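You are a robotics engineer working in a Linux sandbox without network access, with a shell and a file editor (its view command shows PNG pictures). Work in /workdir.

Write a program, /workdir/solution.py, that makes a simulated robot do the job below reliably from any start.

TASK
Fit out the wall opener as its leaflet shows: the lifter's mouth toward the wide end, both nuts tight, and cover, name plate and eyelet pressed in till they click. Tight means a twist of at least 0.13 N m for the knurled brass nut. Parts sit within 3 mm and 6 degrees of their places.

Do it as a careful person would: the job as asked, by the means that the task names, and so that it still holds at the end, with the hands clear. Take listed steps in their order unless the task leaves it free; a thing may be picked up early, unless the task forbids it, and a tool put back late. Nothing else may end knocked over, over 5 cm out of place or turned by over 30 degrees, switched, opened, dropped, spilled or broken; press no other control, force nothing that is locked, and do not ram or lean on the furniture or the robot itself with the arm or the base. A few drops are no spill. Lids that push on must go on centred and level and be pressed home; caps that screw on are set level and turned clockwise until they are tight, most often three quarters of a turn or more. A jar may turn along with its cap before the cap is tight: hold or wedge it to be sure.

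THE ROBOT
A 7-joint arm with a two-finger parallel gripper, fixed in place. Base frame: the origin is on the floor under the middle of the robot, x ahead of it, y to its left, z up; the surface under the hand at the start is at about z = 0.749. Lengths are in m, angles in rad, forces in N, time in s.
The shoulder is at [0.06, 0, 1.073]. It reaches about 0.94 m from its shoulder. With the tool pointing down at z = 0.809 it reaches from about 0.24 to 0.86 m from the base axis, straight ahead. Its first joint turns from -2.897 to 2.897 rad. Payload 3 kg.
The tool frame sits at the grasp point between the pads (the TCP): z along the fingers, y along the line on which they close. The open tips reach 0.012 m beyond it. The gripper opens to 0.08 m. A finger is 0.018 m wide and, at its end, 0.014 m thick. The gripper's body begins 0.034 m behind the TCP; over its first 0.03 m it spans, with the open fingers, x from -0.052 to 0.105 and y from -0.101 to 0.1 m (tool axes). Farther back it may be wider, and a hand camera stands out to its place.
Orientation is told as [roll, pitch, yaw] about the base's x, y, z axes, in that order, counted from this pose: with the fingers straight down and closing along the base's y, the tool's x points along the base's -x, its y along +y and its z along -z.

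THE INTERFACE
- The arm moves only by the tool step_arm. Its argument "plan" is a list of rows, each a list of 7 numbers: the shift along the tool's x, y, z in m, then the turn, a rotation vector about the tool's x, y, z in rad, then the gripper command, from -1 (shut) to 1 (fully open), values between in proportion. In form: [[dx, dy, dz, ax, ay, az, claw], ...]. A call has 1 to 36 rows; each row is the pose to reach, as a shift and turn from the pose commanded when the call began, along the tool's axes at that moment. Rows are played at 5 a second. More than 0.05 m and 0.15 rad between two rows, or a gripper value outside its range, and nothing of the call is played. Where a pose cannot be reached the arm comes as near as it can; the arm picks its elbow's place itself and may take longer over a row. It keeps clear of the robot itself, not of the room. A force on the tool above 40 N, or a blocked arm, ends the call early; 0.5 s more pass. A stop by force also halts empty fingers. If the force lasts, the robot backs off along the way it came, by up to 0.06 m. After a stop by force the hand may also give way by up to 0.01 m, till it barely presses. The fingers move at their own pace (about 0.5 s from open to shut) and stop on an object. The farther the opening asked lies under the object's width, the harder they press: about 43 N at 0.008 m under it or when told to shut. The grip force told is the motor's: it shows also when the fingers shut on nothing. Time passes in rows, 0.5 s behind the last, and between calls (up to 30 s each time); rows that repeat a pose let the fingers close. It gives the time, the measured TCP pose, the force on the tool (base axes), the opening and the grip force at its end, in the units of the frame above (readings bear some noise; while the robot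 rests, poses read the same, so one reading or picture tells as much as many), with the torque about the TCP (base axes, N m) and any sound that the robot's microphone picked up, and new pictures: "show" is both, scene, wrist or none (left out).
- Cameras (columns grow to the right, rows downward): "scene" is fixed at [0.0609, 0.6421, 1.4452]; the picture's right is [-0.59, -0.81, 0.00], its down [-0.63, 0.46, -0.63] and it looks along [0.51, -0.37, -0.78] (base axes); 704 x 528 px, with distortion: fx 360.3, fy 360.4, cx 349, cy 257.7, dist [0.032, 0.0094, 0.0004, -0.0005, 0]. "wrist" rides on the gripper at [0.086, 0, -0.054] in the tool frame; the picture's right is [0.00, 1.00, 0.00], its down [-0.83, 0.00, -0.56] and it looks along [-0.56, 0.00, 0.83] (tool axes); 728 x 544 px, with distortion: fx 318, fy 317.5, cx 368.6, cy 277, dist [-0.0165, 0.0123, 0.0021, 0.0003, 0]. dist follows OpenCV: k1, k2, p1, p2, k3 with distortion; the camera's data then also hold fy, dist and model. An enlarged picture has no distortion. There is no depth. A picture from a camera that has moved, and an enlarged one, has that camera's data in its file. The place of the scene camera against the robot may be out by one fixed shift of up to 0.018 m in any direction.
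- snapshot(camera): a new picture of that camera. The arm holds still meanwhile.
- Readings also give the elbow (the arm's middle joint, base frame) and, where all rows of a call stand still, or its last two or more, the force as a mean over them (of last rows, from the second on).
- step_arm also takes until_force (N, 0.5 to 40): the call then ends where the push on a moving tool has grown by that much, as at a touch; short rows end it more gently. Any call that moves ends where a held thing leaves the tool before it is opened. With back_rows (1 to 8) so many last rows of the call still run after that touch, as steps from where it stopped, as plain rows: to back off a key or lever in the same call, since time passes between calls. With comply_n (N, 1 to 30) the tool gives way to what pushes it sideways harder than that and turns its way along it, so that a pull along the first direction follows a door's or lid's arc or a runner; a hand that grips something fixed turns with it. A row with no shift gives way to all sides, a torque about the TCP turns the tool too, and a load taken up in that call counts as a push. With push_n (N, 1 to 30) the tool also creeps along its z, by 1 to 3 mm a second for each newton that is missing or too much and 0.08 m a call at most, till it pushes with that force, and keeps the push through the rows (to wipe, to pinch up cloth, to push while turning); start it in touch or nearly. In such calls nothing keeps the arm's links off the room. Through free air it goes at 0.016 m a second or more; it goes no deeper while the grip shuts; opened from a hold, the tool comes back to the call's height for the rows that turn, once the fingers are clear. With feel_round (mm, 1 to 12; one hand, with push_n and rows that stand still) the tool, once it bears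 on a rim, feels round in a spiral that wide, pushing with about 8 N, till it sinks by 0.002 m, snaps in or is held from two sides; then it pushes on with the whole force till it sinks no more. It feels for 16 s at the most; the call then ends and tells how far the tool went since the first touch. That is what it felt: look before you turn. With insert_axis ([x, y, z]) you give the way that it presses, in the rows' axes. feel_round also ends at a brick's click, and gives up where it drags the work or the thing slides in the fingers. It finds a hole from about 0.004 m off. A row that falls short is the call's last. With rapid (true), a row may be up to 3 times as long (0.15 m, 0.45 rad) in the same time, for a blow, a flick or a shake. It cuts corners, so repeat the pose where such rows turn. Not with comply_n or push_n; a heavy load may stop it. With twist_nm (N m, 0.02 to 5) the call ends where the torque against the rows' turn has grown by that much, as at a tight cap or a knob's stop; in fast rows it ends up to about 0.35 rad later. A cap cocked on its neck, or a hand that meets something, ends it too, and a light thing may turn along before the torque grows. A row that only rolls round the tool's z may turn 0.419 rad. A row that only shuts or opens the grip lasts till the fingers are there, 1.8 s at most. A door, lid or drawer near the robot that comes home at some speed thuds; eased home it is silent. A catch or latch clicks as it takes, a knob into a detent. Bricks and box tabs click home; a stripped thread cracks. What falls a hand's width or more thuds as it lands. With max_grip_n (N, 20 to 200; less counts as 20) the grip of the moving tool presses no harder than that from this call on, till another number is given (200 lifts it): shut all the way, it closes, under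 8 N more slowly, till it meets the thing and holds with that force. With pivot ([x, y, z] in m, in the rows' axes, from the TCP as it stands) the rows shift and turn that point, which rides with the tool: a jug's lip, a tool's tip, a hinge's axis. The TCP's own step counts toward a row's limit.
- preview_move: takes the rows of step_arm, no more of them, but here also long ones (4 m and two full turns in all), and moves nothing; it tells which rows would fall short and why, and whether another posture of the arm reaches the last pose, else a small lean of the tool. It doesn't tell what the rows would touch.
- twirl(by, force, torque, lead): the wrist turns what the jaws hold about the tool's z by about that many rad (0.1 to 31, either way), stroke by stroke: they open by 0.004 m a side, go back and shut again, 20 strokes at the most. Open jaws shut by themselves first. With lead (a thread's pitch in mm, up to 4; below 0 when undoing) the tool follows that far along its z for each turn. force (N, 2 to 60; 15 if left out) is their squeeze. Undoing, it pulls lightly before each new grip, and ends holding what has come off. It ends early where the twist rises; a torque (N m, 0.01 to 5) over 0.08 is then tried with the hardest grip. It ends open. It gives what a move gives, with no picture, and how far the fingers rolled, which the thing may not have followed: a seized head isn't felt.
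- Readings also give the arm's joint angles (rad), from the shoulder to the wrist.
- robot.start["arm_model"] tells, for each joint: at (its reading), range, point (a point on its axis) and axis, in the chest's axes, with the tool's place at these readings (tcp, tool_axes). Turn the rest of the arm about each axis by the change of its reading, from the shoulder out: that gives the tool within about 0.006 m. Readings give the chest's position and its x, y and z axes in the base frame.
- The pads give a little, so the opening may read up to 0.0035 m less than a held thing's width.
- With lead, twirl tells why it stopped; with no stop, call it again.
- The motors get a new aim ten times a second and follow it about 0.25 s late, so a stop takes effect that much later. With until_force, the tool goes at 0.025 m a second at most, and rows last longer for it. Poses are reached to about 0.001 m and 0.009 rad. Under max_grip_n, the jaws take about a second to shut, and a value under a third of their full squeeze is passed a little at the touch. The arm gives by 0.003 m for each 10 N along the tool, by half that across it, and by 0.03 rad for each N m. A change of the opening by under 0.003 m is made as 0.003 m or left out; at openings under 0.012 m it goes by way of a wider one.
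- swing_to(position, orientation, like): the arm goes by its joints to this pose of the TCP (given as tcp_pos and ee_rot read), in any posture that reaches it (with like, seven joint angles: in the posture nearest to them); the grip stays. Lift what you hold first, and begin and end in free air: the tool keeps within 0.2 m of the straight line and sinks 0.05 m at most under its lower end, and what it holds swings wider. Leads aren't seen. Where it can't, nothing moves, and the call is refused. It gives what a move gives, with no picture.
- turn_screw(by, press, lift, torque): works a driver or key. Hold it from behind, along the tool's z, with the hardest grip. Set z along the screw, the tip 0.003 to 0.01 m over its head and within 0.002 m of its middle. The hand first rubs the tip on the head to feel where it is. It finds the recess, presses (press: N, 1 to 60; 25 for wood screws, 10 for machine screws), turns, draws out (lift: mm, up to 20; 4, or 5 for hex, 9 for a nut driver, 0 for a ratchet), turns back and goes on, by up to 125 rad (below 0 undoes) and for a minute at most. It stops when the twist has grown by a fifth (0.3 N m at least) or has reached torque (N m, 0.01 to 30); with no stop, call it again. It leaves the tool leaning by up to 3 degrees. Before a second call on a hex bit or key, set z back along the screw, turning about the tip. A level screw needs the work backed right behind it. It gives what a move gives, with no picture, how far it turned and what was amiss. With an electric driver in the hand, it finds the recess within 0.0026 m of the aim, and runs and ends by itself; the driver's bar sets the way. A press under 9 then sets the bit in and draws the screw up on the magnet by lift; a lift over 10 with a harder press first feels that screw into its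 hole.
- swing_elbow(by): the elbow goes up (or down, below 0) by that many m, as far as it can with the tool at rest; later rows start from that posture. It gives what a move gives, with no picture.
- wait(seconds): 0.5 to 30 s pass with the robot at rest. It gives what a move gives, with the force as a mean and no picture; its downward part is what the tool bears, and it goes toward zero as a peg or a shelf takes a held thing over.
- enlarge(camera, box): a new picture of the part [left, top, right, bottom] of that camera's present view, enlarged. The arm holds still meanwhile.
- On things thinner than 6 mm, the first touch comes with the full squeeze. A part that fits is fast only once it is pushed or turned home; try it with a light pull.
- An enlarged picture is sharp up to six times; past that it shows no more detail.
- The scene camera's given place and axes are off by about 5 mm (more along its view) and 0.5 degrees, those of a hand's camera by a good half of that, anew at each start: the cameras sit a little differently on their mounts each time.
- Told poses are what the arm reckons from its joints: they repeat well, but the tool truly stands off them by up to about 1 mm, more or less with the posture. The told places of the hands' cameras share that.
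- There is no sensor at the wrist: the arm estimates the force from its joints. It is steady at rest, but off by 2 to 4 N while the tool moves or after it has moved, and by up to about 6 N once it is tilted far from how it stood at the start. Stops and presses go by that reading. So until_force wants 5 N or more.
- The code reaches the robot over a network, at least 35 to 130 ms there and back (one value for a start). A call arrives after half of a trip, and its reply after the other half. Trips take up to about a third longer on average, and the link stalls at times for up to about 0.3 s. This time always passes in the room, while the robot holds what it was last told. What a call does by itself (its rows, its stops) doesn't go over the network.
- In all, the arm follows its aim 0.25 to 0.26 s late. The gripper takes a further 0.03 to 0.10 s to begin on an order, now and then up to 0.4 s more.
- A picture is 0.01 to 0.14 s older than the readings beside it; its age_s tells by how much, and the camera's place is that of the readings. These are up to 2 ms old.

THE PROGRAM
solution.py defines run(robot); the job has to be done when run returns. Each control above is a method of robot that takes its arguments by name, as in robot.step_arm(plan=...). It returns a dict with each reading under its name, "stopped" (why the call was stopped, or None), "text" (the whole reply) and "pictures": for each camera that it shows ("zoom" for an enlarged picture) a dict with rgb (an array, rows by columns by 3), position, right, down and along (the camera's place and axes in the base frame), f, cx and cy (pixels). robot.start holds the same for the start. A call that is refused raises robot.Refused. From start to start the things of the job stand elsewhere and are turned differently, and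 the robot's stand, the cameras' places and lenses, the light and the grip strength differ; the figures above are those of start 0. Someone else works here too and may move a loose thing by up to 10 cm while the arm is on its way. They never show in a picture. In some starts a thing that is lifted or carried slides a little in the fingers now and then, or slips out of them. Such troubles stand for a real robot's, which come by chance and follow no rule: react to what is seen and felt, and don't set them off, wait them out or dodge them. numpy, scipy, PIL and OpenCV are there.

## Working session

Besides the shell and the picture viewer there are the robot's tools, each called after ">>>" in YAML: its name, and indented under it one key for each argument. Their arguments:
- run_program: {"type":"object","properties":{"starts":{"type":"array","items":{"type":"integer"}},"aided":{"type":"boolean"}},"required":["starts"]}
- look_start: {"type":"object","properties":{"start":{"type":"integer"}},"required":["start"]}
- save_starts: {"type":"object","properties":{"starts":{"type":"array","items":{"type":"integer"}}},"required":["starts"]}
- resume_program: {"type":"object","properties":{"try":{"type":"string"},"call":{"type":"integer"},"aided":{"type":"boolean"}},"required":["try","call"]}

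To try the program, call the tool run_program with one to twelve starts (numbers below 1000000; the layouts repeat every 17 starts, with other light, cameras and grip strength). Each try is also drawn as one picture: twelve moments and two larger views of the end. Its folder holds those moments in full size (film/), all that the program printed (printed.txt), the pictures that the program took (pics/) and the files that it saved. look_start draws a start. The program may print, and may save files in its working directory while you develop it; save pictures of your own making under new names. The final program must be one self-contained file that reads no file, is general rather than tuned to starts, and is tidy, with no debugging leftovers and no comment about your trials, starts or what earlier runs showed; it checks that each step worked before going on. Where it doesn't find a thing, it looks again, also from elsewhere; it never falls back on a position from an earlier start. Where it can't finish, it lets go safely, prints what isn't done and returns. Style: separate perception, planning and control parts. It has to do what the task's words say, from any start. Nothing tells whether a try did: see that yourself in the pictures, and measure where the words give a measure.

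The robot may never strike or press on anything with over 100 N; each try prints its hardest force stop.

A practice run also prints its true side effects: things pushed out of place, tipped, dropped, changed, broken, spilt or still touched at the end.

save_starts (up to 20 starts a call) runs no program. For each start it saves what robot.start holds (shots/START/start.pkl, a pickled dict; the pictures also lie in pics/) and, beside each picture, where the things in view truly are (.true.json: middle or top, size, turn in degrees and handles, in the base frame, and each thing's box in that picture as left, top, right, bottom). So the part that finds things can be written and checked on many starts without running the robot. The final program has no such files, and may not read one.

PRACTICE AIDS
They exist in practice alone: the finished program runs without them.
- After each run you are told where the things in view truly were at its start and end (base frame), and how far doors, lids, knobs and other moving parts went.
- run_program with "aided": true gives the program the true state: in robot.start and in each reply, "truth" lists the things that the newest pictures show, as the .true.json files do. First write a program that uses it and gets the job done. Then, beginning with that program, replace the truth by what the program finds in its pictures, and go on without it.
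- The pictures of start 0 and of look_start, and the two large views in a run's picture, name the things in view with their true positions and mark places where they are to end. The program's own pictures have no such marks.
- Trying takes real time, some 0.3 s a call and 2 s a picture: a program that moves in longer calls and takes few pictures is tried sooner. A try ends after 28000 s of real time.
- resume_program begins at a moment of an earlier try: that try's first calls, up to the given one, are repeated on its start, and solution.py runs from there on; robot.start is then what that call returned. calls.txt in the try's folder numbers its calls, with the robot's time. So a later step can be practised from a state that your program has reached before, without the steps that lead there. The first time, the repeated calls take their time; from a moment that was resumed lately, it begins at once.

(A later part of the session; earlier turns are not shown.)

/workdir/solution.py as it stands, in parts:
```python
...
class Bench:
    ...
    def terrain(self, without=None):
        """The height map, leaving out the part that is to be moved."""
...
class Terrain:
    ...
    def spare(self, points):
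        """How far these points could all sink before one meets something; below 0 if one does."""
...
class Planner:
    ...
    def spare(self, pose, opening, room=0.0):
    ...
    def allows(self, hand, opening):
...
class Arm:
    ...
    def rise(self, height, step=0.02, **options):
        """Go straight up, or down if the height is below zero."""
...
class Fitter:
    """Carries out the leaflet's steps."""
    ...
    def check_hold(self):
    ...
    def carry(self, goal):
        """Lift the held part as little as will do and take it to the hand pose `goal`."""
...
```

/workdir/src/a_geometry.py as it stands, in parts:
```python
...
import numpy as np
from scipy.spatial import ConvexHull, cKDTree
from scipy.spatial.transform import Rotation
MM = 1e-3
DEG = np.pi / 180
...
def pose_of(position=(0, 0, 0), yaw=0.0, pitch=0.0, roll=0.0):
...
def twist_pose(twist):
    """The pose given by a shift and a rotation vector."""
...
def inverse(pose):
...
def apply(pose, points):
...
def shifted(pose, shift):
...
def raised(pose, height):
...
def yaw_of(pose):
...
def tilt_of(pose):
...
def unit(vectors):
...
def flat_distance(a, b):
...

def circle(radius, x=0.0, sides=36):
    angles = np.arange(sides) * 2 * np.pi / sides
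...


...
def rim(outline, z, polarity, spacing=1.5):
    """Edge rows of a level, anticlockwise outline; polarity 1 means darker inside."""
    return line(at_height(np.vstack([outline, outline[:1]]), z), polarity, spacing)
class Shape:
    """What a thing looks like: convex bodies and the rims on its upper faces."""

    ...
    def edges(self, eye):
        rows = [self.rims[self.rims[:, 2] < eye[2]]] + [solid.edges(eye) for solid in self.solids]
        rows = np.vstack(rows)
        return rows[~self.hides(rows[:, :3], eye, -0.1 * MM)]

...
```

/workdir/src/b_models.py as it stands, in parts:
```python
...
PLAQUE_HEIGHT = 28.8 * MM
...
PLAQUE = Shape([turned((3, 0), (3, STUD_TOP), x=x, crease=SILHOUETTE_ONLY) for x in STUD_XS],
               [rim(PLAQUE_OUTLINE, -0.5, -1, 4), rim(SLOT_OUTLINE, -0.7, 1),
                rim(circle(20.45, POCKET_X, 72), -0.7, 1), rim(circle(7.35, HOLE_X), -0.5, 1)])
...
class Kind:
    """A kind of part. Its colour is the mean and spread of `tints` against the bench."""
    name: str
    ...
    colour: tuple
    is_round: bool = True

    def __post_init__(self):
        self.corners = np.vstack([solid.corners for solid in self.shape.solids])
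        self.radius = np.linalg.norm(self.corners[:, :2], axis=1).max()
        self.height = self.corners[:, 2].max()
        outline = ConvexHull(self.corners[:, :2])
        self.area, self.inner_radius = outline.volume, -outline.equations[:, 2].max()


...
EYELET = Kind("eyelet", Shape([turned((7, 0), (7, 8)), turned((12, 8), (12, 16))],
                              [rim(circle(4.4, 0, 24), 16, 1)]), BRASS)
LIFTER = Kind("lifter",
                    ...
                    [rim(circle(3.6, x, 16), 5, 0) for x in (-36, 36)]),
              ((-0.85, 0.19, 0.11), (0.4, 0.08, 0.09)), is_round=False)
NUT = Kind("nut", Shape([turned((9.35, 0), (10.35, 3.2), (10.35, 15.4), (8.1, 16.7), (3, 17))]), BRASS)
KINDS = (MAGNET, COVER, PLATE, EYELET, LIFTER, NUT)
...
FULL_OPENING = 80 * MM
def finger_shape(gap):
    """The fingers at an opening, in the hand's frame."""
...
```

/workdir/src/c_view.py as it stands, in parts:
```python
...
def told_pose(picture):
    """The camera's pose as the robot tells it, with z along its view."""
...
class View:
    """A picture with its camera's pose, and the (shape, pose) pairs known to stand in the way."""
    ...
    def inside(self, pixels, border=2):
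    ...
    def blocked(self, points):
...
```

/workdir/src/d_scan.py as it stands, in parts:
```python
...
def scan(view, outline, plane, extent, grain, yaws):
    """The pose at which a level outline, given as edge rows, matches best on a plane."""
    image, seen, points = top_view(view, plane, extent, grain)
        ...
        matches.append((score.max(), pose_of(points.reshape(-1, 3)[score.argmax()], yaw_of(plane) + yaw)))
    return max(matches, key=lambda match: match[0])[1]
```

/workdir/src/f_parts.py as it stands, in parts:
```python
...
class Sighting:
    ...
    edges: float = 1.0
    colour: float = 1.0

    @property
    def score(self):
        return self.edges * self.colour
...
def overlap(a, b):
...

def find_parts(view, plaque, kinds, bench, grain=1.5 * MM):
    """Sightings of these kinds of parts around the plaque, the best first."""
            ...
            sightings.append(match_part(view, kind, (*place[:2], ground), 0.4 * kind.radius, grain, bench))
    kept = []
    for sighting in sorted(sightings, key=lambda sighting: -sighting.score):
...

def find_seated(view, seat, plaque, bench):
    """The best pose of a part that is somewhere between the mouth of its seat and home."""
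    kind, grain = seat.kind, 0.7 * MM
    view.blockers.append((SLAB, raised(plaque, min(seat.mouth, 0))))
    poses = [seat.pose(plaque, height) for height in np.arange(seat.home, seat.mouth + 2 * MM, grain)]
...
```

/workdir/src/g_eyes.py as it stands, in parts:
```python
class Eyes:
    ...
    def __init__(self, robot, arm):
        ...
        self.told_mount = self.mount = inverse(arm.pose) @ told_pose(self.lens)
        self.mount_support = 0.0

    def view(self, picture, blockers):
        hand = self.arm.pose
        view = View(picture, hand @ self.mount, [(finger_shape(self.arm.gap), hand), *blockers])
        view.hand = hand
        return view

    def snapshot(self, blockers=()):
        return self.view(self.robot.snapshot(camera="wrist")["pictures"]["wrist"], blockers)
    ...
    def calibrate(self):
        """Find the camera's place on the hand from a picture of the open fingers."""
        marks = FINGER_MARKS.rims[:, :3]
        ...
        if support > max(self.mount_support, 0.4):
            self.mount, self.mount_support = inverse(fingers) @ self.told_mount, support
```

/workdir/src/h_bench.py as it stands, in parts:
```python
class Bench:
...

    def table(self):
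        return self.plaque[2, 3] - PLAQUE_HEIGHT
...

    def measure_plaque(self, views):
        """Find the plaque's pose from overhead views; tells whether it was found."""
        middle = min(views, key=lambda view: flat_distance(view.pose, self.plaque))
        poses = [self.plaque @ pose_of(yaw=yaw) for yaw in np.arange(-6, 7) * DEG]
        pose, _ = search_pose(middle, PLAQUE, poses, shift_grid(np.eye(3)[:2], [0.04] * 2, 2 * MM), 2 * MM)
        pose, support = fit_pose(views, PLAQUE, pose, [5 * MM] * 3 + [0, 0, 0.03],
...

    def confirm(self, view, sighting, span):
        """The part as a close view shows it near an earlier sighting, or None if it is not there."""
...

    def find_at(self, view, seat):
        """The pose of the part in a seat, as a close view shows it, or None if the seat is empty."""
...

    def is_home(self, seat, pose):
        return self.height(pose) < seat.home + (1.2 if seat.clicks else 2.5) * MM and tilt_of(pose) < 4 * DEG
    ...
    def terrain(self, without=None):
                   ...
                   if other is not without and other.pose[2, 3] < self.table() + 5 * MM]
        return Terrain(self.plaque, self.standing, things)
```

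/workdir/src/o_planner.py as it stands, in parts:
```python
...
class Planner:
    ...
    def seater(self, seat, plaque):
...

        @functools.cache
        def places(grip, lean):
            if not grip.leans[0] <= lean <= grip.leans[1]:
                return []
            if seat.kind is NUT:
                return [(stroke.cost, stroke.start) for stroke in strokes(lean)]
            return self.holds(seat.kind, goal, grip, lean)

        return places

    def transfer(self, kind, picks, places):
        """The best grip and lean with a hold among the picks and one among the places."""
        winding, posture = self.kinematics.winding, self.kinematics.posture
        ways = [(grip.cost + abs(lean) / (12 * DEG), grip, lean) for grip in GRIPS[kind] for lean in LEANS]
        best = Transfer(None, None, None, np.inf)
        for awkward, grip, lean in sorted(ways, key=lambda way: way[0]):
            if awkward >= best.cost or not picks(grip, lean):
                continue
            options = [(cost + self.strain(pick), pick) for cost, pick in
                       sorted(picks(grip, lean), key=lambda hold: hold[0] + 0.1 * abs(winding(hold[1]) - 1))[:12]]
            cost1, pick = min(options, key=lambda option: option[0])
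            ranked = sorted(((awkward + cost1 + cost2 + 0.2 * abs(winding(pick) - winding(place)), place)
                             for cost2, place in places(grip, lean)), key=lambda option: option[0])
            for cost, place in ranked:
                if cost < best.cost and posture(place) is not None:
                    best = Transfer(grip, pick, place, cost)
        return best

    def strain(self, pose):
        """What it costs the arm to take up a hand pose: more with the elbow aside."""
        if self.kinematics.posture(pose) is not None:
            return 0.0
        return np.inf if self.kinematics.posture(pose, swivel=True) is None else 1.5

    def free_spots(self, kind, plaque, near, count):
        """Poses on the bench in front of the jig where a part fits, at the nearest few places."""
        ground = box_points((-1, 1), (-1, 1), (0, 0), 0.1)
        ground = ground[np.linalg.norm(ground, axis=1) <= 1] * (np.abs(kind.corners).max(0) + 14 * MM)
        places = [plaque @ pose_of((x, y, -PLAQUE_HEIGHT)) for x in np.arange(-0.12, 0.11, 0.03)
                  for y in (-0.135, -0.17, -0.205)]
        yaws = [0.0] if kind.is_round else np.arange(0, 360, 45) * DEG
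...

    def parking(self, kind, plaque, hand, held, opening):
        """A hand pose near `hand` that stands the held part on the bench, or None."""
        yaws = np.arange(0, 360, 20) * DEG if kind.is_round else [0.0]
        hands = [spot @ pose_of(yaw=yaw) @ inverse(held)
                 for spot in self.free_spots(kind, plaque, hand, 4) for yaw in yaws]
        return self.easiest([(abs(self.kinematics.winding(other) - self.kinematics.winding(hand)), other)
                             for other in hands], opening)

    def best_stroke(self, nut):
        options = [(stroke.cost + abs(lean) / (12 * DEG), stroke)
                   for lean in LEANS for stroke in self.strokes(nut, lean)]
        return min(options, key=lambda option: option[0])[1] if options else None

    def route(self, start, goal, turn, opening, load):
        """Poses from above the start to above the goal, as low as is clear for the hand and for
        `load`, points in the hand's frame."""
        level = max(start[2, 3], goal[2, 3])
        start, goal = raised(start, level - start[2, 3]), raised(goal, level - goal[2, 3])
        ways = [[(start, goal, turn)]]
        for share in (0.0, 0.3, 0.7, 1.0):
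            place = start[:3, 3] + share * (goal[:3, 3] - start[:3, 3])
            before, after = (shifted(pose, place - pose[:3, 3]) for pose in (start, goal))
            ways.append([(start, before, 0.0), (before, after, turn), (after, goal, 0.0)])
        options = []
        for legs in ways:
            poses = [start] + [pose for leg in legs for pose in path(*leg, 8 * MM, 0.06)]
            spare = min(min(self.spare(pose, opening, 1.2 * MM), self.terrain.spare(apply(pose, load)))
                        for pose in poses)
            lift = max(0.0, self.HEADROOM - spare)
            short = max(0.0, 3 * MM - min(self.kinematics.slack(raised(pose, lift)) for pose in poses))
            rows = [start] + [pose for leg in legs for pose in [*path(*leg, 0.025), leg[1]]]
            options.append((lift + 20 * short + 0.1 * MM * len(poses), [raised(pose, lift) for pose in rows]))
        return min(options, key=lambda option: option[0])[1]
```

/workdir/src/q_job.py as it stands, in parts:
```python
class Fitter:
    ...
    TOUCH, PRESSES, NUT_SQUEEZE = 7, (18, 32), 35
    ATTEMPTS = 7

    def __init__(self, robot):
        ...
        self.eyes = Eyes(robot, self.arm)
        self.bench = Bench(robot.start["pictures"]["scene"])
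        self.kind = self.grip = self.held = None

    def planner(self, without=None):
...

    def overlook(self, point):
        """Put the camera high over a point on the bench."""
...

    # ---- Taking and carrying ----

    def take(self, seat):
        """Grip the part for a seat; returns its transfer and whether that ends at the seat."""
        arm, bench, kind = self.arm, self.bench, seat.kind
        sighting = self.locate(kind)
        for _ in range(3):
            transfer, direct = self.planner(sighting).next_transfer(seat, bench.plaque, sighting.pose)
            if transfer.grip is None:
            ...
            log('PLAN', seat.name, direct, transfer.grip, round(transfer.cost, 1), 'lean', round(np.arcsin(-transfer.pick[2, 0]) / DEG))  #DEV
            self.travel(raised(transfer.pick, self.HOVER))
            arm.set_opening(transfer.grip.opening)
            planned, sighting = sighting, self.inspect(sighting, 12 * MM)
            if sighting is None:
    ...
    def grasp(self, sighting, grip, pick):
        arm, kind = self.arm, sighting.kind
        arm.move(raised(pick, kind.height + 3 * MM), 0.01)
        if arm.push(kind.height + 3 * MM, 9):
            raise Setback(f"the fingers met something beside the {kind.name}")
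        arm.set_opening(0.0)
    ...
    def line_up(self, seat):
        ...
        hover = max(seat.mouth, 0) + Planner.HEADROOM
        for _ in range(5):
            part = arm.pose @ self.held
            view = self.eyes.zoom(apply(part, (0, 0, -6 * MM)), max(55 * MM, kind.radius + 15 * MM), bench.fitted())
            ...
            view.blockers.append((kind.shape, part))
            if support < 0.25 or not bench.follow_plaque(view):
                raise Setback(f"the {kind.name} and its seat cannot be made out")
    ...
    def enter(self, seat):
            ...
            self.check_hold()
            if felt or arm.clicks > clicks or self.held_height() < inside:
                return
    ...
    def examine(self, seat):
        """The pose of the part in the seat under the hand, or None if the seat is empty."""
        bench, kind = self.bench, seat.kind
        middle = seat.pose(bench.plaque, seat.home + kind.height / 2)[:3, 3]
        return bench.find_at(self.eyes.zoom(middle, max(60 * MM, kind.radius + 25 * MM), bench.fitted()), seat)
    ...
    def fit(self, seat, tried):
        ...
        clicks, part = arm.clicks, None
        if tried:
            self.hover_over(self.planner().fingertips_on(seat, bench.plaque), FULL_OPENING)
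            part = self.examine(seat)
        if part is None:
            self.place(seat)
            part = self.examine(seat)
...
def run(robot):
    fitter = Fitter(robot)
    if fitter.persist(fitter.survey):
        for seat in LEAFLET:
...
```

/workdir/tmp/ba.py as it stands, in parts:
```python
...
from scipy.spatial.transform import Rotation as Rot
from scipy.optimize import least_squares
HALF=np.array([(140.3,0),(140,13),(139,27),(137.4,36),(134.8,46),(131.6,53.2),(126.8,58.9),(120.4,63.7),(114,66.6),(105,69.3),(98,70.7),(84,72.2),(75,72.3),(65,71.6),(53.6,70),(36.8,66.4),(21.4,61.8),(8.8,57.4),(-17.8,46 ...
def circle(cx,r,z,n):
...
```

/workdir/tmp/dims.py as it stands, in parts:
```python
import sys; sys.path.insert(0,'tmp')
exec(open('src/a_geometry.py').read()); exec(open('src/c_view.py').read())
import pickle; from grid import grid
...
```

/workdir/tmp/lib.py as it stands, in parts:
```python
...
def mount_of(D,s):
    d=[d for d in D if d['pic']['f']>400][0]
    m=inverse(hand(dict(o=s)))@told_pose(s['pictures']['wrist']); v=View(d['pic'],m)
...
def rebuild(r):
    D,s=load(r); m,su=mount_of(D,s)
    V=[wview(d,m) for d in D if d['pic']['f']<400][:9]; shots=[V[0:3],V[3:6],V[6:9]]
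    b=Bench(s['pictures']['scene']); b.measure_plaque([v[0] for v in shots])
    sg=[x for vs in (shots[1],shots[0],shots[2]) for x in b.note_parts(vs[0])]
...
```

```bash
cd /workdir; cat > tmp/t40.py <<'E'
exec(open('/workdir/tmp/lib.py').read())
D,s=load('022_start12')
grid([D[i]['pic']['rgb'][...,::-1] for i in (77,79,80,81,82,84)],'tmp/o.png',3,600,450)
for i in (77,84,85,86,87): print(i,[ (t['name'],t['centre'],{k:v for k,v in t.items() if k not in('name','centre','box')}) for t in D[i]['truth'] or [] if 'nut' in t['name']])
E
python tmp/t40.py
```

```text
77 [('walnut magnet cover', [0.492, 0.629, 0.772], {'size': [0.04, 0.04, 0.016], 'yaw': -11.0, 'tilt': 0, 'foot_top_z': [0.764, 0.78]}), ('knurled brass nut', [0.44, 0.63, 0.783], {'size': [0.021, 0.02, 0.017], 'yaw': 20.0, 'tilt': 0, 'foot_top_z': [0.775, 0.792]}), ('knurled brass nut', [0.449, 0.59, 0.779], {'size': [0.021, 0.02, 0.017], 'yaw': -177.0, 'tilt': 90, 'foot_top_z': [0.766, 0.792]})]
84 [('walnut magnet cover', [0.492, 0.629, 0.772], {'size': [0.04, 0.04, 0.016], 'yaw': -11.0, 'tilt': 0, 'foot_top_z': [0.764, 0.78]}), ('knurled brass nut', [0.44, 0.63, 0.783], {'size': [0.021, 0.02, 0.017], 'yaw': 20.0, 'tilt': 0, 'foot_top_z': [0.775, 0.792]}), ('knurled brass nut', [0.381, 0.619, 0.787], {'size': [0.021, 0.02, 0.017], 'yaw': 128.0, 'tilt': 24, 'foot_top_z': [0.773, 0.801]})]
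85 [('walnut magnet cover', [0.492, 0.629, 0.772], {'size': [0.04, 0.04, 0.016], 'yaw': -11.0, 'tilt': 0, 'foot_top_z': [0.764, 0.78]}), ('knurled brass nut', [0.44, 0.63, 0.783], {'size': [0.021, 0.02, 0.017], 'yaw': 20.0, 'tilt': 0, 'foot_top_z': [0.775, 0.792]}), ('knurled brass nut', [0.381, 0.619, 0.787], {'size': [0.021, 0.02, 0.017], 'yaw': 128.0, 'tilt': 24, 'foot_top_z': [0.773, 0.801]})]
86 [('walnut magnet cover', [0.492, 0.629, 0.772], {'size': [0.04, 0.04, 0.016], 'yaw': -11.0, 'tilt': 0, 'foot_top_z': [0.764, 0.78]}), ('knurled brass nut', [0.44, 0.63, 0.783], {'size': [0.021, 0.02, 0.017], 'yaw': 20.0, 'tilt': 0, 'foot_top_z': [0.775, 0.792]}), ('knurled brass nut', [0.381, 0.619, 0.787], {'size': [0.021, 0.02, 0.017], 'yaw': 128.0, 'tilt': 24, 'foot_top_z': [0.773, 0.801]})]
87 [('walnut magnet cover', [0.492, 0.629, 0.772], {'size': [0.04, 0.04, 0.016], 'yaw': -11.0, 'tilt': 0, 'foot_top_z': [0.764, 0.78]}), ('knurled brass nut', [0.44, 0.63, 0.783], {'size': [0.021, 0.02, 0.017], 'yaw': 20.0, 'tilt': 0, 'foot_top_z': [0.775, 0.792]}), ('knurled brass nut', [0.381, 0.619, 0.787], {'size': [0.021, 0.02, 0.017], 'yaw': 128.0, 'tilt': 24, 'foot_top_z': [0.773, 0.801]}), ('walnut slat', [0.897, 0.55, 0.758], {'size': [0.012, 0.228, 0.026], 'yaw': 0.0, 'tilt': 0, 'foot_top_z': [0.745, 0.771]})]
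```

View /workdir/tmp/o.png

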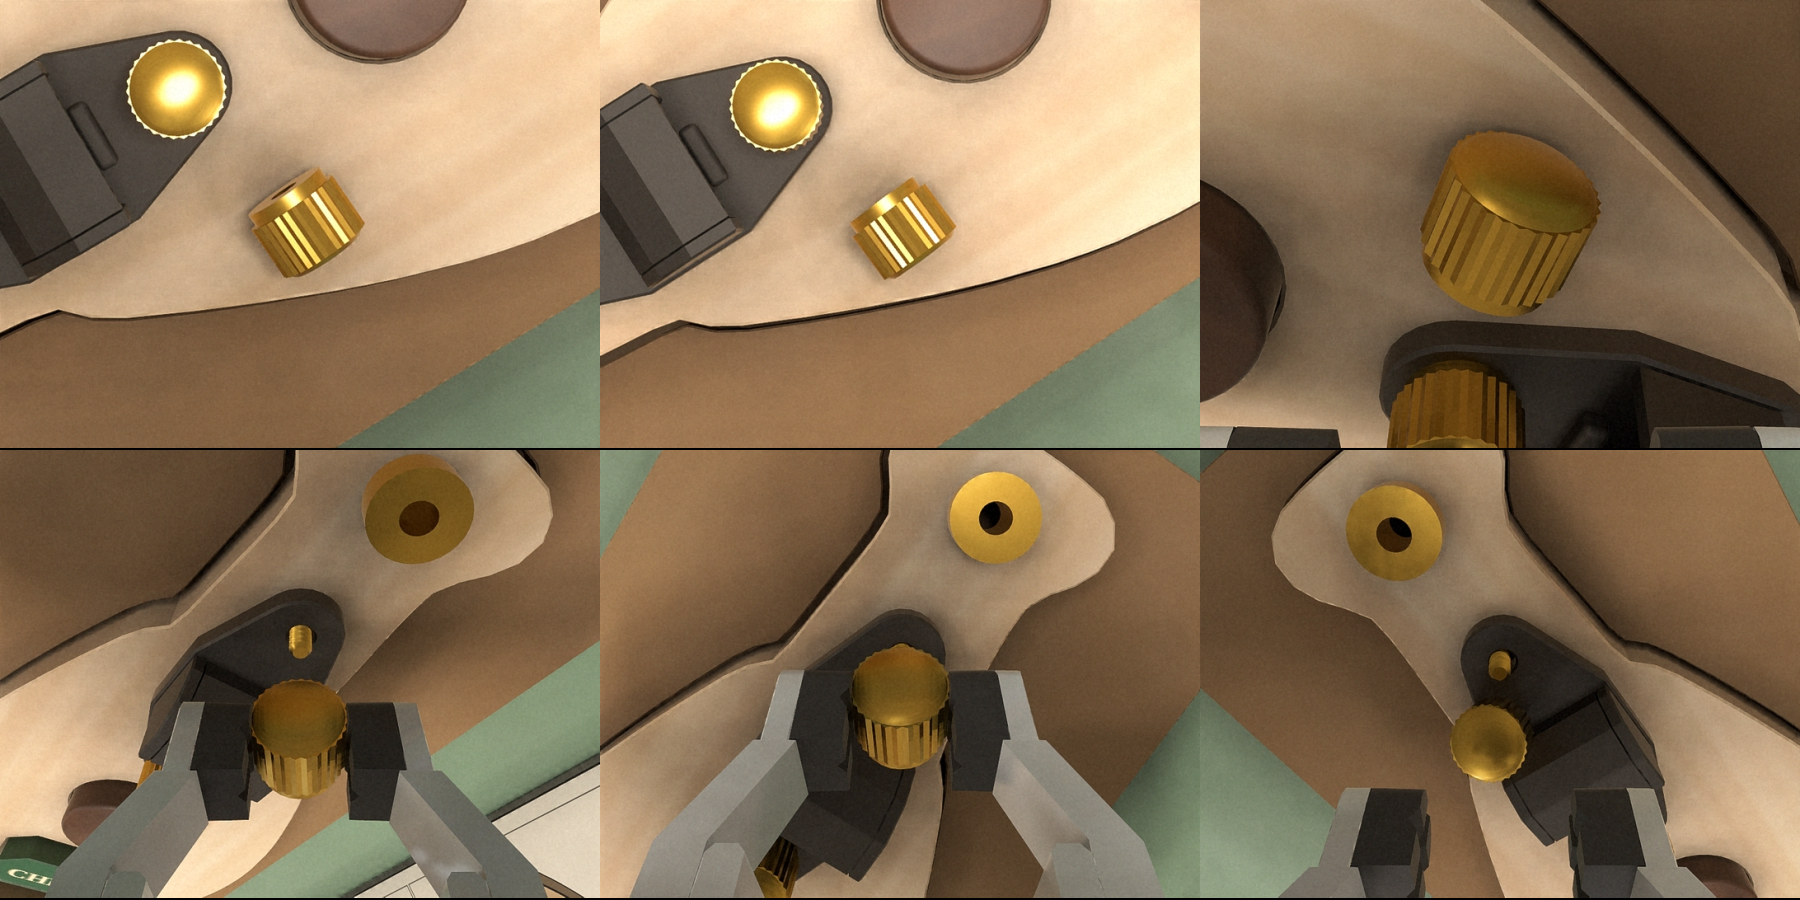

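```bash
cd /workdir; cp -r src tmp/src_022; python - <<'E'
import re
def sub(f,a,b,n=1):
    s=open(f).read(); assert s.count(a)>=1,(f,a); open(f,'w').write(s.replace(a,b) if n==0 else s.replace(a,b,n))
A='src/a_geometry.py'; B='src/b_models.py'; F='src/f_parts.py'; H='src/h_bench.py'; O='src/o_planner.py'; Q='src/q_job.py'; G='src/g_eyes.py'; D='src/d_scan.py'
sub(A,"from scipy.spatial import ConvexHull","from scipy.optimize import least_squares\nfrom scipy.spatial import ConvexHull")
sub(A,'''"""What a thing looks like: convex bodies and the rims on its upper faces."""''','''"""What a thing looks like: convex bodies and the rims on their faces."""''')
sub(A,'''        rows = [self.rims[self.rims[:, 2] < eye[2]]] + [solid.edges(eye) for solid in self.solids]
        rows = np.vstack(rows)
''','''        rows = np.vstack([self.rims] + [solid.edges(eye) for solid in self.solids])
''')
sub(A,'''"""Edge rows of a level, anticlockwise outline; polarity 1 means darker inside."""''','''"""Edge rows of a level, anticlockwise outline; polarity 1 means darker inside, seen from above."""''')
sub(A,'''def circle(radius''','''def meeting_point(eyes, points):
    """The point that lies nearest to most of the rays from the eyes through the points."""
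    rays = unit(points - eyes)
    return least_squares(lambda point: np.cross(point - eyes, rays).ravel(), points.mean(0),
                         loss="cauchy", f_scale=2 * MM).x


def circle(radius''')
sub(B,'''    is_round: bool = True

''','''    is_round: bool = True
    shows_top: bool = False

''')
sub(B,'''    """A kind of part. Its colour is the mean and spread of `tints` against the bench."""''','''    """A kind of part. Its colour is the mean and spread of `tints` against the bench;
    `shows_top` tells whether its shape lets top and underside be told apart."""''')
sub(B,'''        self.height = self.corners[:, 2].max()
''','''        self.height = self.corners[:, 2].max()
        self.middle = np.array([0, 0, self.height / 2])
        self.waist = (self.shape.solids[-1].corners[:, 2].min() + self.height) / 2
''')
sub(B,'''[rim(circle(4.4, 0, 24), 16, 1)]), BRASS)''','''[rim(circle(4.4, 0, 24), 16, 1), rim(circle(4.4, 0, 24), 0, -1)]),
              BRASS, shows_top=True)''')
sub(B,'''(0.4, 0.08, 0.09)), is_round=False)''','''(0.4, 0.08, 0.09)), is_round=False, shows_top=True)''')
sub(B,'''(8.1, 16.7), (3, 17))]), BRASS)''','''(8.1, 16.7), (3, 17))],
                       [rim(circle(3.3, 0, 24), 0, -1)]), BRASS, shows_top=True)''')
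sub(D,'''The pose at which a level outline, given as edge rows, matches best on a plane.''','''How well a level outline, given as edge rows, matches at best on a plane, and at which pose.''')
sub(D,"key=lambda match: match[0])[1]","key=lambda match: match[0])")
sub(F,'''    colour: float = 1.0

''','''    colour: float = 1.0
    tumbled: bool = False

''')
s=open(F).read()
i=s.index('def find_parts('); j=s.index('    kept = []')
s=s[:i]+'''def colour_places(view, plaque, kind, bench, grain=1.5 * MM):
    """Points on the ground around the plaque where something of a part's colour and size stands."""
    plane = raised(plaque, 10 * MM - PLAQUE_HEIGHT)
    image, seen, points = top_view(view, plane, (-0.38, 0.3, -0.4, 0.16), grain)
    image[~seen] = bench
    eye, places = view.pose[:3, 3], []
    for cell in colour_spots(kind, image, bench, grain, 5):
        spot = points[cell]
        if not view.blocked(spot[None])[0]:
            ground = ground_height(plaque, spot)
            place = spot + (eye - spot) * (ground + 0.6 * kind.height - spot[2]) / (eye[2] - spot[2])
            places.append(np.r_[place[:2], ground_height(plaque, place)])
    return places


def find_parts(view, plaque, kinds, bench):
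    """Sightings of these kinds of parts standing around the plaque, the best first."""
    sightings = [match_part(view, kind, place, 0.4 * kind.radius, 1.5 * MM, bench)
                 for kind in kinds for place in colour_places(view, plaque, kind, bench)]
'''+s[j:]
s=s.replace('''def find_seated(''','''@functools.cache
def attitudes(kind):
    """The ways in which a part may come to lie, as poses that have its middle at the origin."""
    if kind.is_round:
        turns = [pose_of(yaw=yaw, pitch=tilt) for tilt in np.linspace(0, np.pi, 15)
                 for yaw in np.linspace(0, 2 * np.pi, 1 + int(28 * np.sin(tilt)), endpoint=False)]
    else:
        hull = ConvexHull(kind.corners)
        sides = np.diff(kind.corners[hull.simplices], axis=1)
        faces = hull.equations[np.linalg.norm(np.cross(sides[:, 0], sides[:, 1]), axis=1) > 1.5e-4, :3]
        tilted = [pose_of(yaw=yaw * DEG, pitch=tilt * DEG)[:3, 2]
                  for tilt in (14, 28, 42) for yaw in range(0, 360, 45)]
        turns = [pose_of(yaw=yaw * DEG, pitch=-np.arcsin(x), roll=np.arctan2(y, z))
                 for x, y, z in [*np.unique(-faces.round(1), axis=0), *tilted] for yaw in range(0, 360, 8)]
    return [turn @ pose_of(-kind.middle) for turn in turns if kind.shows_top or turn[2, 2] > -0.1]


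def find_tumbled(views, kind, middle, bench):
    """The best pose of a part that lies in any way near a point, by views from several sides."""
    grain, span = max(1.2 * MM, kind.radius / 20), 10 * MM + 0.2 * kind.radius
    trials = [(shifted(attitude, middle), [], []) for attitude in attitudes(kind)]
    for view in views:
        shifts = shift_grid(view.pose[:3, :2].T, [span] * 2, grain)
        for pose, agreements, middles in trials:
            found, agreement = search_pose(view, kind.shape, [pose], shifts, grain)
            agreements.append(max(agreement, 0))
            middles.append(apply(found, kind.middle))
        trials = sorted(trials, key=lambda trial: -sum(trial[1]))[:max(12, len(trials) // 3)]

    def fit(pose, agreements, middles):
        """Refine a trial; each view may be off by a little, as the camera's aim is not exact."""
        pose = shifted(pose, meeting_point(np.array([view.pose[:3, 3] for view in views]), np.array(middles)) - middle)

        def local(values, view):
            aside = values[6:].reshape(-1, 2)[views.index(view)]
            return shifted(inverse(view.pose) @ pose @ twist_pose(values), (*aside, 0))

        spread = [3 * MM] * 3 + [0.15, 0.15, 0 if kind.is_round else 0.15] + [2 * MM] * (2 * len(views))
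        values, support = fit_edges(views, kind.shape, local, spread, np.r_[3 * MM, 2 * MM, 1.5 * MM, FINE_REACHES])
        count = sum(len(view.edges(kind.shape, local(values, view))[0]) for view in views)
        return (support - 0.4) * count, pose @ twist_pose(values), np.sqrt(np.mean(agreements) * support)

    fits = [fit(*trial) for trial in trials[:12]]
    for merit, pose, edges in fits: log('   trial', kind.name, round(merit), round(edges, 2), apply(pose, kind.middle).round(4), pose[:3, 2].round(2), round(yaw_of(pose) / DEG))  #DEV
    _, pose, edges = max(fits, key=lambda result: result[0])
    return Sighting(kind, pose, edges, np.mean([colour_match(view, kind, pose, bench) for view in views]), True)


def find_seated(''')
s=s.replace("raised(plaque, min(seat.mouth, 0))))","raised(plaque, min(0, seat.home + kind.height - 1.3 * MM))))")
open(F,'w').write(s)

sub(G,'''        hand = self.arm.pose
        view = View(picture, hand @ self.mount, [(finger_shape(self.arm.gap), hand), *blockers])
        view.hand = hand
        return view
''','''        hand = self.arm.pose
        return View(picture, hand @ self.mount, [(finger_shape(self.arm.gap), hand), *blockers])
''')
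sub(G,'''    def snapshot(self, blockers=()):''','''    def scene(self):
        picture = self.robot.snapshot(camera="scene")["pictures"]["scene"]
        return View(picture, told_pose(picture))

    def snapshot(self, blockers=()):''')
sub(G,'''        self.mount_support = 0.0
''','''        self.mount_support = 0.0
''')
sub(G,'''"""Find the camera's place on the hand from a picture of the open fingers."""''','''"""Find the camera's place on the hand from the open fingers; tells whether they were clear to see."""''')
sub(G,'''            self.mount, self.mount_support = inverse(fingers) @ self.told_mount, support
''','''            self.mount, self.mount_support = inverse(fingers) @ self.told_mount, support
        return self.mount_support > 0.85
''')
s=open(H).read()
i=s.index('    SURE = '); j=s.index('    def table(')
s=s[:i]+'''    def __init__(self):
        self.plaque = pose_of((0, 0, 0.77))
        self.colour = None
        self.standing = np.empty((0, 3))
        self.loose = []
        self.seated = []

'''+s[j:]
s=s.replace('''    def measure_plaque(''','''    def guess_plaque(self, views):
        """Take the plaque's rough pose from the view that shows it best."""
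        plane, yaws = pose_of((0, 0, self.plaque[2, 3])), np.arange(0, 360, 4) * DEG
        matches = [scan(view, PLAQUE.rims, plane, (-0.1, 1.0, -0.95, 0.95), 3 * MM, yaws) for view in views]
        log('guess', [(round(float(a), 2), b[:3, 3].round(3).tolist(), round(yaw_of(b) / DEG)) for a, b in matches])  #DEV
        self.plaque = max(matches, key=lambda match: match[0])[1]

    def measure_plaque(''')
i=s.index('    def confirm('); j=s.index('    def find_at(')
s=s[:i]+'''    def accept(self, kind, match, least):
        """Match all kinds of this one's colour; returns the sighting if it wins with a good enough score."""
        found = [match(rival) for rival in KINDS if rival.colour == kind.colour]
        log('confirm', [(s.kind.name, s.pose[:3, 3].round(4).tolist(), round(yaw_of(s.pose) / DEG), round(tilt_of(s.pose) / DEG), round(float(s.edges), 2), round(float(s.colour), 2)) for s in found])  #DEV
        best = max(found, key=lambda sighting: sighting.close_score)
        keep('confirm', kind=best.kind.name, pose=best.pose, score=best.score, plaque=self.plaque)  #DEV
        if best.close_score < least:
            return None
        self.loose = [best] + [other for other in self.loose if not overlap(other, best)]
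        return best if best.kind is kind else None

    def confirm(self, view, sighting, span, least):
        """The part as a close view shows it near an earlier sighting, or None if it is not there."""
        place = sighting.pose[:3, 3]
        self.loose = [other for other in self.loose if other is not sighting]
        return self.accept(sighting.kind, lambda kind: match_part(view, kind, place, span, 0.8 * MM, self.colour), least)

    def suspects(self, view, kind, point):
        """Places near a point where a view shows something of a part's colour, the nearest first."""
        fitted = [seat.pose(self.plaque, 0) for seat in self.seated if seat.kind.colour == kind.colour]
        places = [place for place in colour_places(view, self.plaque, kind, self.colour)
                  if np.linalg.norm(place - point) < 0.2
                  and all(flat_distance(pose_of(place), pose) > 12 * MM for pose in fitted)]
        return sorted(places, key=lambda place: np.linalg.norm(place - point))

    def identify(self, views, seat, middle, least):
        """The part for a seat, however it lies near a point, or None if it is not there to be taken."""
        keep('study', kind=seat.kind.name, middle=middle, count=len(views), plaque=self.plaque, colour=self.colour, seated=[s.name for s in self.seated])  #DEV
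        sighting = self.accept(seat.kind, lambda kind: find_tumbled(views, kind, middle, self.colour), least)
        if sighting is None or self.is_inside(seat, sighting.pose):
            return None
        x, y, z = sighting.pose[:3, 3]
        ground = ground_height(self.plaque, (x, y, z))
        if tilt_of(sighting.pose) < 5 * DEG and abs(z - ground) < 3.5 * MM:
            sighting.pose, sighting.tumbled = pose_of((x, y, ground), yaw_of(sighting.pose)), False
        return sighting

'''+s[j:]
s=s.replace('''    def is_home(''','''    def is_inside(self, seat, pose):
        """Whether a part has entered its seat, so that pulling at it might lift the plaque."""
        return (flat_distance(pose, seat.pose(self.plaque, 0)) < 4 * MM and tilt_of(pose) < 6 * DEG
                and self.height(pose) < seat.mouth - 1 * MM)

    def is_home(''')
s=s.replace('''        return Terrain(self.plaque, self.standing, things)''','''        standing = self.standing
        if without is not None:
            offsets = standing - apply(without.pose, without.kind.middle)
            standing = standing[np.linalg.norm(offsets, axis=1) > without.kind.radius + 8 * MM]
        return Terrain(self.plaque, standing, things)''')
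open(H,'w').write(s)

s=open(O).read()
i=s.index('    def parking('); j=s.index('    def best_stroke(')
s=s[:i]+'''    def parking(self, kind, plaque, hand, held, opening):
        """A hand pose near `hand` that stands the held part on the bench, as upright as can be, or None."""
        yaws = np.arange(0, 360, 20) * DEG if kind.is_round else [0.0]
        spots = [spot @ pose_of(yaw=yaw) for spot in self.free_spots(kind, plaque, hand, 4) for yaw in yaws]
        winding = self.kinematics.winding
        for lean in sorted(LEANS, key=lambda lean: tilt_of(pose_of(pitch=lean) @ held)):
            part = pose_of(pitch=lean) @ held
            foot = pose_of((*apply(part, kind.middle)[:2], apply(part, kind.corners)[:, 2].min()), yaw_of(part))
            hands = [spot @ inverse(foot) @ pose_of(pitch=lean) for spot in spots]
            place = self.easiest([(abs(winding(other) - winding(hand)), other) for other in hands], opening)
            if place is not None:
                return place
        return None

    def righting(self, kind, plaque, pose):
        """How to take a tumbled part and stand it on the bench as upright as can be."""
        ways = []
        for grip, yaw in itertools.product(GRIPS[kind], np.arange(0, 360, 6) * DEG if kind.is_round else [0.0]):
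            waist = pose @ pose_of((grip.x, grip.y, kind.waist), grip.yaw + yaw)
            roll = np.arcsin(waist[2, 1])
            for lean in LEANS if abs(roll) < 22 * DEG else []:
                hand = pose_of(waist[:3, 3], yaw_of(waist), roll=roll) @ pose_of(pitch=lean)
                tilt = min(tilt_of(pose_of(pitch=other) @ inverse(hand) @ pose) for other in LEANS)
                awkward = grip.cost + (tilt + abs(roll) + 0.2 * abs(lean)) / (6 * DEG)
                ways += [(awkward + cost, grip, hand @ pose_of((0, 0, TIP_LENGTH - depth * MM)))
                         for depth, cost in ((7, 0.0), (4, 0.5), (1.5, 3.0))]
        ways = [(awkward + self.cost(raised(hand, -1.5 * MM), grip.opening), grip, hand) for awkward, grip, hand in ways]
        for cost, grip, pick in sorted((way for way in ways if np.isfinite(way[0])), key=lambda way: way[0])[:40]:
            if self.kinematics.posture(pick) is not None:
                place = self.parking(kind, plaque, pick, inverse(pick) @ pose, grip.opening)
                if place is not None:
                    return Transfer(grip, pick, place, cost)
        return Transfer(None, None, None, np.inf)

'''+s[j:]
open(O,'w').write(s)

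s=open(Q).read()
s=s.replace('''        self.bench = Bench(robot.start["pictures"]["scene"])
        self.kind = self.grip = self.held = None
''','''        self.bench = Bench()
        self.kind = self.grip = self.held = None
        self.upset = set()
''')
s=s.replace('''    ATTEMPTS = 7
''','''    PLAIN, FAIR = 0.58, 0.44
    ATTEMPTS = 9
''')
i=s.index('    def overlook('); j=s.index('    # ---- Taking and carrying')
s=s[:i]+'''    def look_from(self, point, pitch, winding):
        """Aim the camera at a point, with the hand turned by these degrees; tells whether that can be done."""
        kinematics = self.arm.kinematics
        hand = pose_of(yaw=kinematics.azimuth(pose_of(point)) + winding * DEG, pitch=pitch * DEG)
        hand[:3, 3] = point - apply(hand @ self.eyes.mount, (0, 0, self.EYE_HEIGHT))
        if kinematics.slack(hand) < 0.03 or kinematics.posture(hand) is None:
            return False
        self.travel(hand)
        if self.arm.opening < FULL_OPENING - MM:
            self.arm.set_opening(FULL_OPENING)
        return True

    def overlook(self, point):
        """Put the camera high over a point; tells whether that can be done."""
        return any(self.look_from(point, *turns) for turns in itertools.product((34, 24, 12, 0), (0, 180, 90, -90)))

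    def stations(self, tried=0):
        """Points along the front of the jig to look down on, a little elsewhere at each further try."""
        aside = 0.02 * np.array([np.cos(2.4 * tried), np.sin(2.4 * tried)]) * (tried > 0)
        return [apply(self.bench.plaque, (*(station + aside), -PLAQUE_HEIGHT)) for station in self.STATIONS]

    def find_plaque(self, tried):
        """Find the plaque with the scene camera and, after a miss, also by looking all over the bench."""
        views = [self.eyes.scene()]
        for bearing in np.arange(-70, 71, 35) * DEG if tried else []:
            if self.overlook(np.array([0.6 * np.cos(bearing), 0.6 * np.sin(bearing), self.bench.table()])):
                views.append(self.eyes.snapshot())
        self.bench.guess_plaque(views[tried % 2:])
        for station in self.stations(tried):
            if self.overlook(station) and self.eyes.calibrate():
                break
        self.survey(tried)

    def survey(self, tried):
        """Measure the plaque, the parts and all that stands near them, by three views from each station."""
        arm, bench, shots = self.arm, self.bench, []
        for station in self.stations(tried):
            if self.overlook(station):
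                centre = arm.aim
                shots.append([self.eyes.snapshot(bench.fitted())])
                for bearing in arm.kinematics.azimuth(centre) + np.array([135, -135]) * DEG:
                    arm.move(shifted(centre, 0.035 * np.array([np.cos(bearing), np.sin(bearing), 0])))
                    shots[-1].append(self.eyes.snapshot(bench.fitted()))
        middles = sorted((views[0] for views in shots), key=lambda view: flat_distance(view.pose, bench.plaque))
        if not shots or not bench.measure_plaque(middles):
            raise Setback("the plaque is not in sight")
        bench.note_standing(shots, [sighting for view in middles for sighting in bench.note_parts(view)])

    def lookouts(self, kind):
        """Points over which to look for a part: where it was last seen, and then all the stations."""
        known = sorted((other for other in self.bench.loose if other.kind is kind), key=lambda other: -other.score)
        return [other.pose[:3, 3] for other in known[:2]] + self.stations()

    def locate(self, seat):
        """Find a loose part for a seat; unless it plainly stands upright, it is studied from all sides."""
        bench, kind, studied = self.bench, seat.kind, []
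        points = self.lookouts(kind)
        for point in filter(self.overlook, [] if kind in self.upset else points):
            for sighting in bench.note_parts(self.eyes.snapshot(bench.fitted())):
                found = sighting.kind is kind and self.inspect(sighting, 5 * MM, self.PLAIN)
                if found:
                    return found
        for point in filter(self.overlook, points):
            view = self.eyes.snapshot()
            bench.note_parts(view)
            for place in bench.suspects(view, kind, point):
                if all(np.linalg.norm(place - other) > 10 * MM for other in studied):
                    studied.append(place)
                    found = self.study(seat, place + kind.middle)
                    if found:
                        return found
        raise Setback(f"no {kind.name} is in sight")

    def inspect(self, sighting, span, least):
        """Take a close look for a standing part within the span of where it was seen."""
        kind = sighting.kind
        view = self.eyes.zoom(apply(sighting.pose, kind.middle), kind.radius + span + 8 * MM, self.bench.fitted())
        return self.bench.confirm(view, sighting, span, least)

    def study(self, seat, middle):
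        """Look at a point from above and from three sides for a part that may lie in any way."""
        views, radius = [], seat.kind.radius + 25 * MM
        if self.overlook(middle):
            views.append(self.eyes.zoom(middle, radius, self.bench.fitted()))
        for side in (120, 0, -120):
            if any(self.look_from(middle, pitch, side + turn)
                   for pitch, turn in itertools.product((-4, 6, 16), (0, -25, 25))):
                views.append(self.eyes.zoom(middle, radius, self.bench.fitted()))
        return self.bench.identify(views, seat, middle, self.FAIR) if len(views) > 1 else None

'''+s[j:]
s=s.replace('''        sighting = self.locate(kind)
        for _ in range(3):
''','''        sighting = self.locate(seat)
        if sighting.tumbled:
            transfer = self.planner(sighting).righting(kind, bench.plaque, sighting.pose)
            if transfer.grip is None:
                raise Setback(f"the tumbled {kind.name} cannot be reached")
            log('PLAN right', seat.name, transfer.grip, round(transfer.cost, 1), 'lean', round(np.arcsin(-transfer.pick[2, 0]) / DEG), round(np.arcsin(-transfer.place[2, 0]) / DEG), 'tilt', round(tilt_of(sighting.pose) / DEG), round(tilt_of(transfer.place @ inverse(transfer.pick) @ sighting.pose) / DEG))  #DEV
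            self.hover_over(transfer.pick, transfer.grip.opening)
            self.grasp(sighting, transfer.grip, transfer.pick)
            return transfer, False
        for _ in range(3):
''')
s=s.replace('''            self.travel(raised(transfer.pick, self.HOVER))
            arm.set_opening(transfer.grip.opening)
            planned, sighting = sighting, self.inspect(sighting, 12 * MM)''','''            self.hover_over(transfer.pick, transfer.grip.opening)
            planned, sighting = sighting, self.inspect(sighting, 12 * MM, self.FAIR)''')
s=s.replace('''        arm, bench, kind = self.arm, self.bench, seat.kind
        sighting = self.locate(seat)''','''        bench, kind = self.bench, seat.kind
        sighting = self.locate(seat)''')
s=s.replace('''        arm.move(raised(pick, kind.height + 3 * MM), 0.01)
        if arm.push(kind.height + 3 * MM, 9):
''','''        depth = np.ptp(apply(sighting.pose, kind.corners)[:, 2]) + 3 * MM
        arm.move(raised(pick, depth), 0.01)
        if arm.push(depth, 9):
''')
s=s.replace('''        for _ in range(3):
            transfer, direct = self.take(seat)''','''        for _ in range(5):
            transfer, direct = self.take(seat)''')
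s=s.replace("if support < 0.25 or","if support < 0.45 or")
s=s.replace("if felt or arm.clicks > clicks or self.held_height() < inside:","if felt or arm.clicks > clicks or (kind is not NUT and self.held_height() < inside):")
s=s.replace('''        if tried:
            self.hover_over(self.planner().fingertips_on(seat, bench.plaque), FULL_OPENING)
            part = self.examine(seat)
        if part is None:
''','''        if tried % 3 == 2:
            self.survey(tried)
        if tried:
            self.upset.add(seat.kind)
            self.hover_over(self.planner().fingertips_on(seat, bench.plaque), FULL_OPENING)
            part = self.examine(seat)
        if part is None or (tried > 2 and not bench.is_inside(seat, part)):
''')
s=s.replace("fitter.persist(fitter.survey)","fitter.persist(fitter.find_plaque)")
open(Q,'w').write(s)
sub(H,'''        """Find the plaque's pose from overhead views; tells whether it was found."""
        middle = min(views, key=lambda view: flat_distance(view.pose, self.plaque))
''','''        """Find the plaque's pose from overhead views, the nearest first; tells whether it was found."""
''')
sub(H,"search_pose(middle, PLAQUE","search_pose(views[0], PLAQUE")
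sub('tmp/lib.py',"b=Bench(s['pictures']['scene']); b.measure_plaque([v[0] for v in shots])","b=Bench(); sc=s['pictures']['scene']; b.guess_plaque([View(sc,told_pose(sc))]); b.measure_plaque([shots[k][0] for k in (1,0,2)])")
sub('tmp/lib.py',"V=[wview(d,m) for d in D if d['pic']['f']<400][:9]","V=[wview(d,m) for d in D if d['pic']['f']<400 and d['cam']=='wrist'][:9]")
sub('tmp/lib.py',"d=[d for d in D if d['pic']['f']>400][0]","d=[d for d in D if d['pic']['f']>400 and d['cam']=='wrist'][0]")
E
./build.sh; cat > tmp/t41.py <<'E'
exec(open('/workdir/tmp/lib.py').read())
import time
for k in KINDS: print(k.name,len(attitudes(k)),k.waist)
def log(*a): print(*a)
D,s=load('022_start12'); m,su=mount_of(D,s)
V=[wview(D[i],m) for i in (77,80)]
t=time.time()
r=find_tumbled(V,NUT,np.array([0.449,0.591,0.778]),np.array([100,140,110.])); print(r.edges,time.time()-t)
r2=find_tumbled(V,EYELET,np.array([0.449,0.591,0.778]),np.array([100,140,110.])); print(r2.edges,time.time()-t)
grid([draw(v,NUT.shape,r.pose) for v in V],'tmp/o.png',2,728,544)
E
python tmp/t41.py
```

```text
magnet 144 0.004900000000000001
cover 144 0.0076500000000000005
name plate 1395 0.007
eyelet 259 0.012
lifter 1530 0.0135
nut 259 0.0085
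   trial nut 94 0.81 [0.4495 0.5905 0.7808] [ 0.06 -1.   -0.  ] -86
   trial nut 94 0.74 [0.4494 0.5907 0.7811] [ 0.06 -1.   -0.  ] -86
   trial nut 13 0.54 [0.4489 0.5913 0.7795] [0.1  0.23 0.97] 52
   trial nut 19 0.57 [0.4487 0.5909 0.7777] [0.15 0.05 0.99] 1
   trial nut 37 0.58 [0.4496 0.5897 0.7818] [-0.09  0.98 -0.15] 95
   trial nut 9 0.51 [0.4489 0.5914 0.7787] [0.37 0.23 0.9 ] 29
   trial nut 6 0.49 [0.4488 0.592  0.7779] [0.35 0.2  0.91] 5
   trial nut 93 0.71 [0.4496 0.5902 0.7807] [ 0.06 -1.   -0.  ] -86
   trial nut 2 0.48 [0.449  0.5931 0.7792] [ 0.04 -0.59  0.81] -82
   trial nut 24 0.55 [0.4495 0.5905 0.7817] [-0.06  1.   -0.05] 93
   trial nut 34 0.59 [0.4496 0.5901 0.7817] [ 0.06 -0.97  0.24] -86
   trial nut 11 0.5 [0.4491 0.5909 0.7802] [0.5  0.28 0.82] 23
0.8115233904603698 1.2762300968170166
   trial eyelet -12 0.4 [0.4478 0.595  0.7684] [ 0.07 -0.48  0.87] -99
   trial eyelet -6 0.41 [0.4477 0.5937 0.7732] [ 0.32 -0.49  0.81] -56
   trial eyelet -6 0.41 [0.4466 0.5939 0.7718] [ 0.32 -0.49  0.81] -36
   trial eyelet 2 0.43 [0.4492 0.5949 0.77  ] [ 0.04 -0.47  0.88] -105
   trial eyelet -9 0.4 [0.4505 0.5919 0.7728] [-0.22 -0.1   0.97] -154
   trial eyelet -11 0.38 [0.4479 0.5934 0.7734] [ 0.13 -0.47  0.87] -55
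   trial eyelet -8 0.39 [0.4485 0.594  0.7743] [ 0.19 -0.51  0.84] -79
   trial eyelet -1 0.42 [0.4464 0.5934 0.7727] [ 0.56 -0.4   0.73] -27
   trial eyelet -2 0.41 [0.4513 0.5938 0.7744] [-0.2  -0.53  0.82] -131
   trial eyelet 10 0.44 [0.4484 0.5884 0.7768] [ 0.57 -0.09  0.82] -3
   trial eyelet -9 0.39 [0.4506 0.5898 0.7766] [-0.23 -0.01  0.97] 156
   trial eyelet -6 0.39 [0.452  0.5921 0.7747] [-0.34 -0.22  0.91] -163
0.4427174105449423 2.6488969326019287
```

```bash
cd /workdir; cat > tmp/vandal.py <<'E'

_line_up=Fitter.line_up; _dropped=set()
def _drop_first(self,seat):
    if seat.name in _dropped: return _line_up(self,seat)
    _dropped.add(seat.name)
    rng=np.random.default_rng(int(abs(SPY.start['tcp_pos'][0])*1e4)+len(_dropped)); P=self.planner()
    for _ in range(200):
        x=seat.x+rng.uniform(-0.03,0.03); y=-rng.choice([rng.uniform(0.085,0.097),rng.uniform(0.02,0.075),rng.uniform(0.11,0.14)],p=[.4,.4,.2])
        goal=pose_of(apply(self.bench.plaque,(x,y,0.05)),yaw_of(self.arm.pose)+rng.uniform(-.6,.6),rng.choice([43,-25,35,20])*DEG,rng.uniform(-12,12)*DEG)
        if P.allows(goal,self.grip.opening) and P.spare(goal,self.grip.opening)>0.008 and P.terrain.spare(apply(goal@self.held,self.kind.corners))>0.004: break
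    self.carry(goal); log('PRINT drop',seat.name,round(x,3),round(y,3))
    self.arm.set_opening(min(0.08,self.grip.opening+0.01)); self.arm.rise(0.03); self.arm.set_opening(0.0); self.check_hold()
Fitter.line_up=_drop_first
E
cat > build.sh <<'E'
#!/bin/bash
cd /workdir
cat src/[a-y]_*.py tmp/spy.py "$@" > solution.py
python -m py_compile solution.py && python -m pyflakes solution.py 2>/dev/null | head
E
./build.sh tmp/vandal.py
```

```text
(no output)
```

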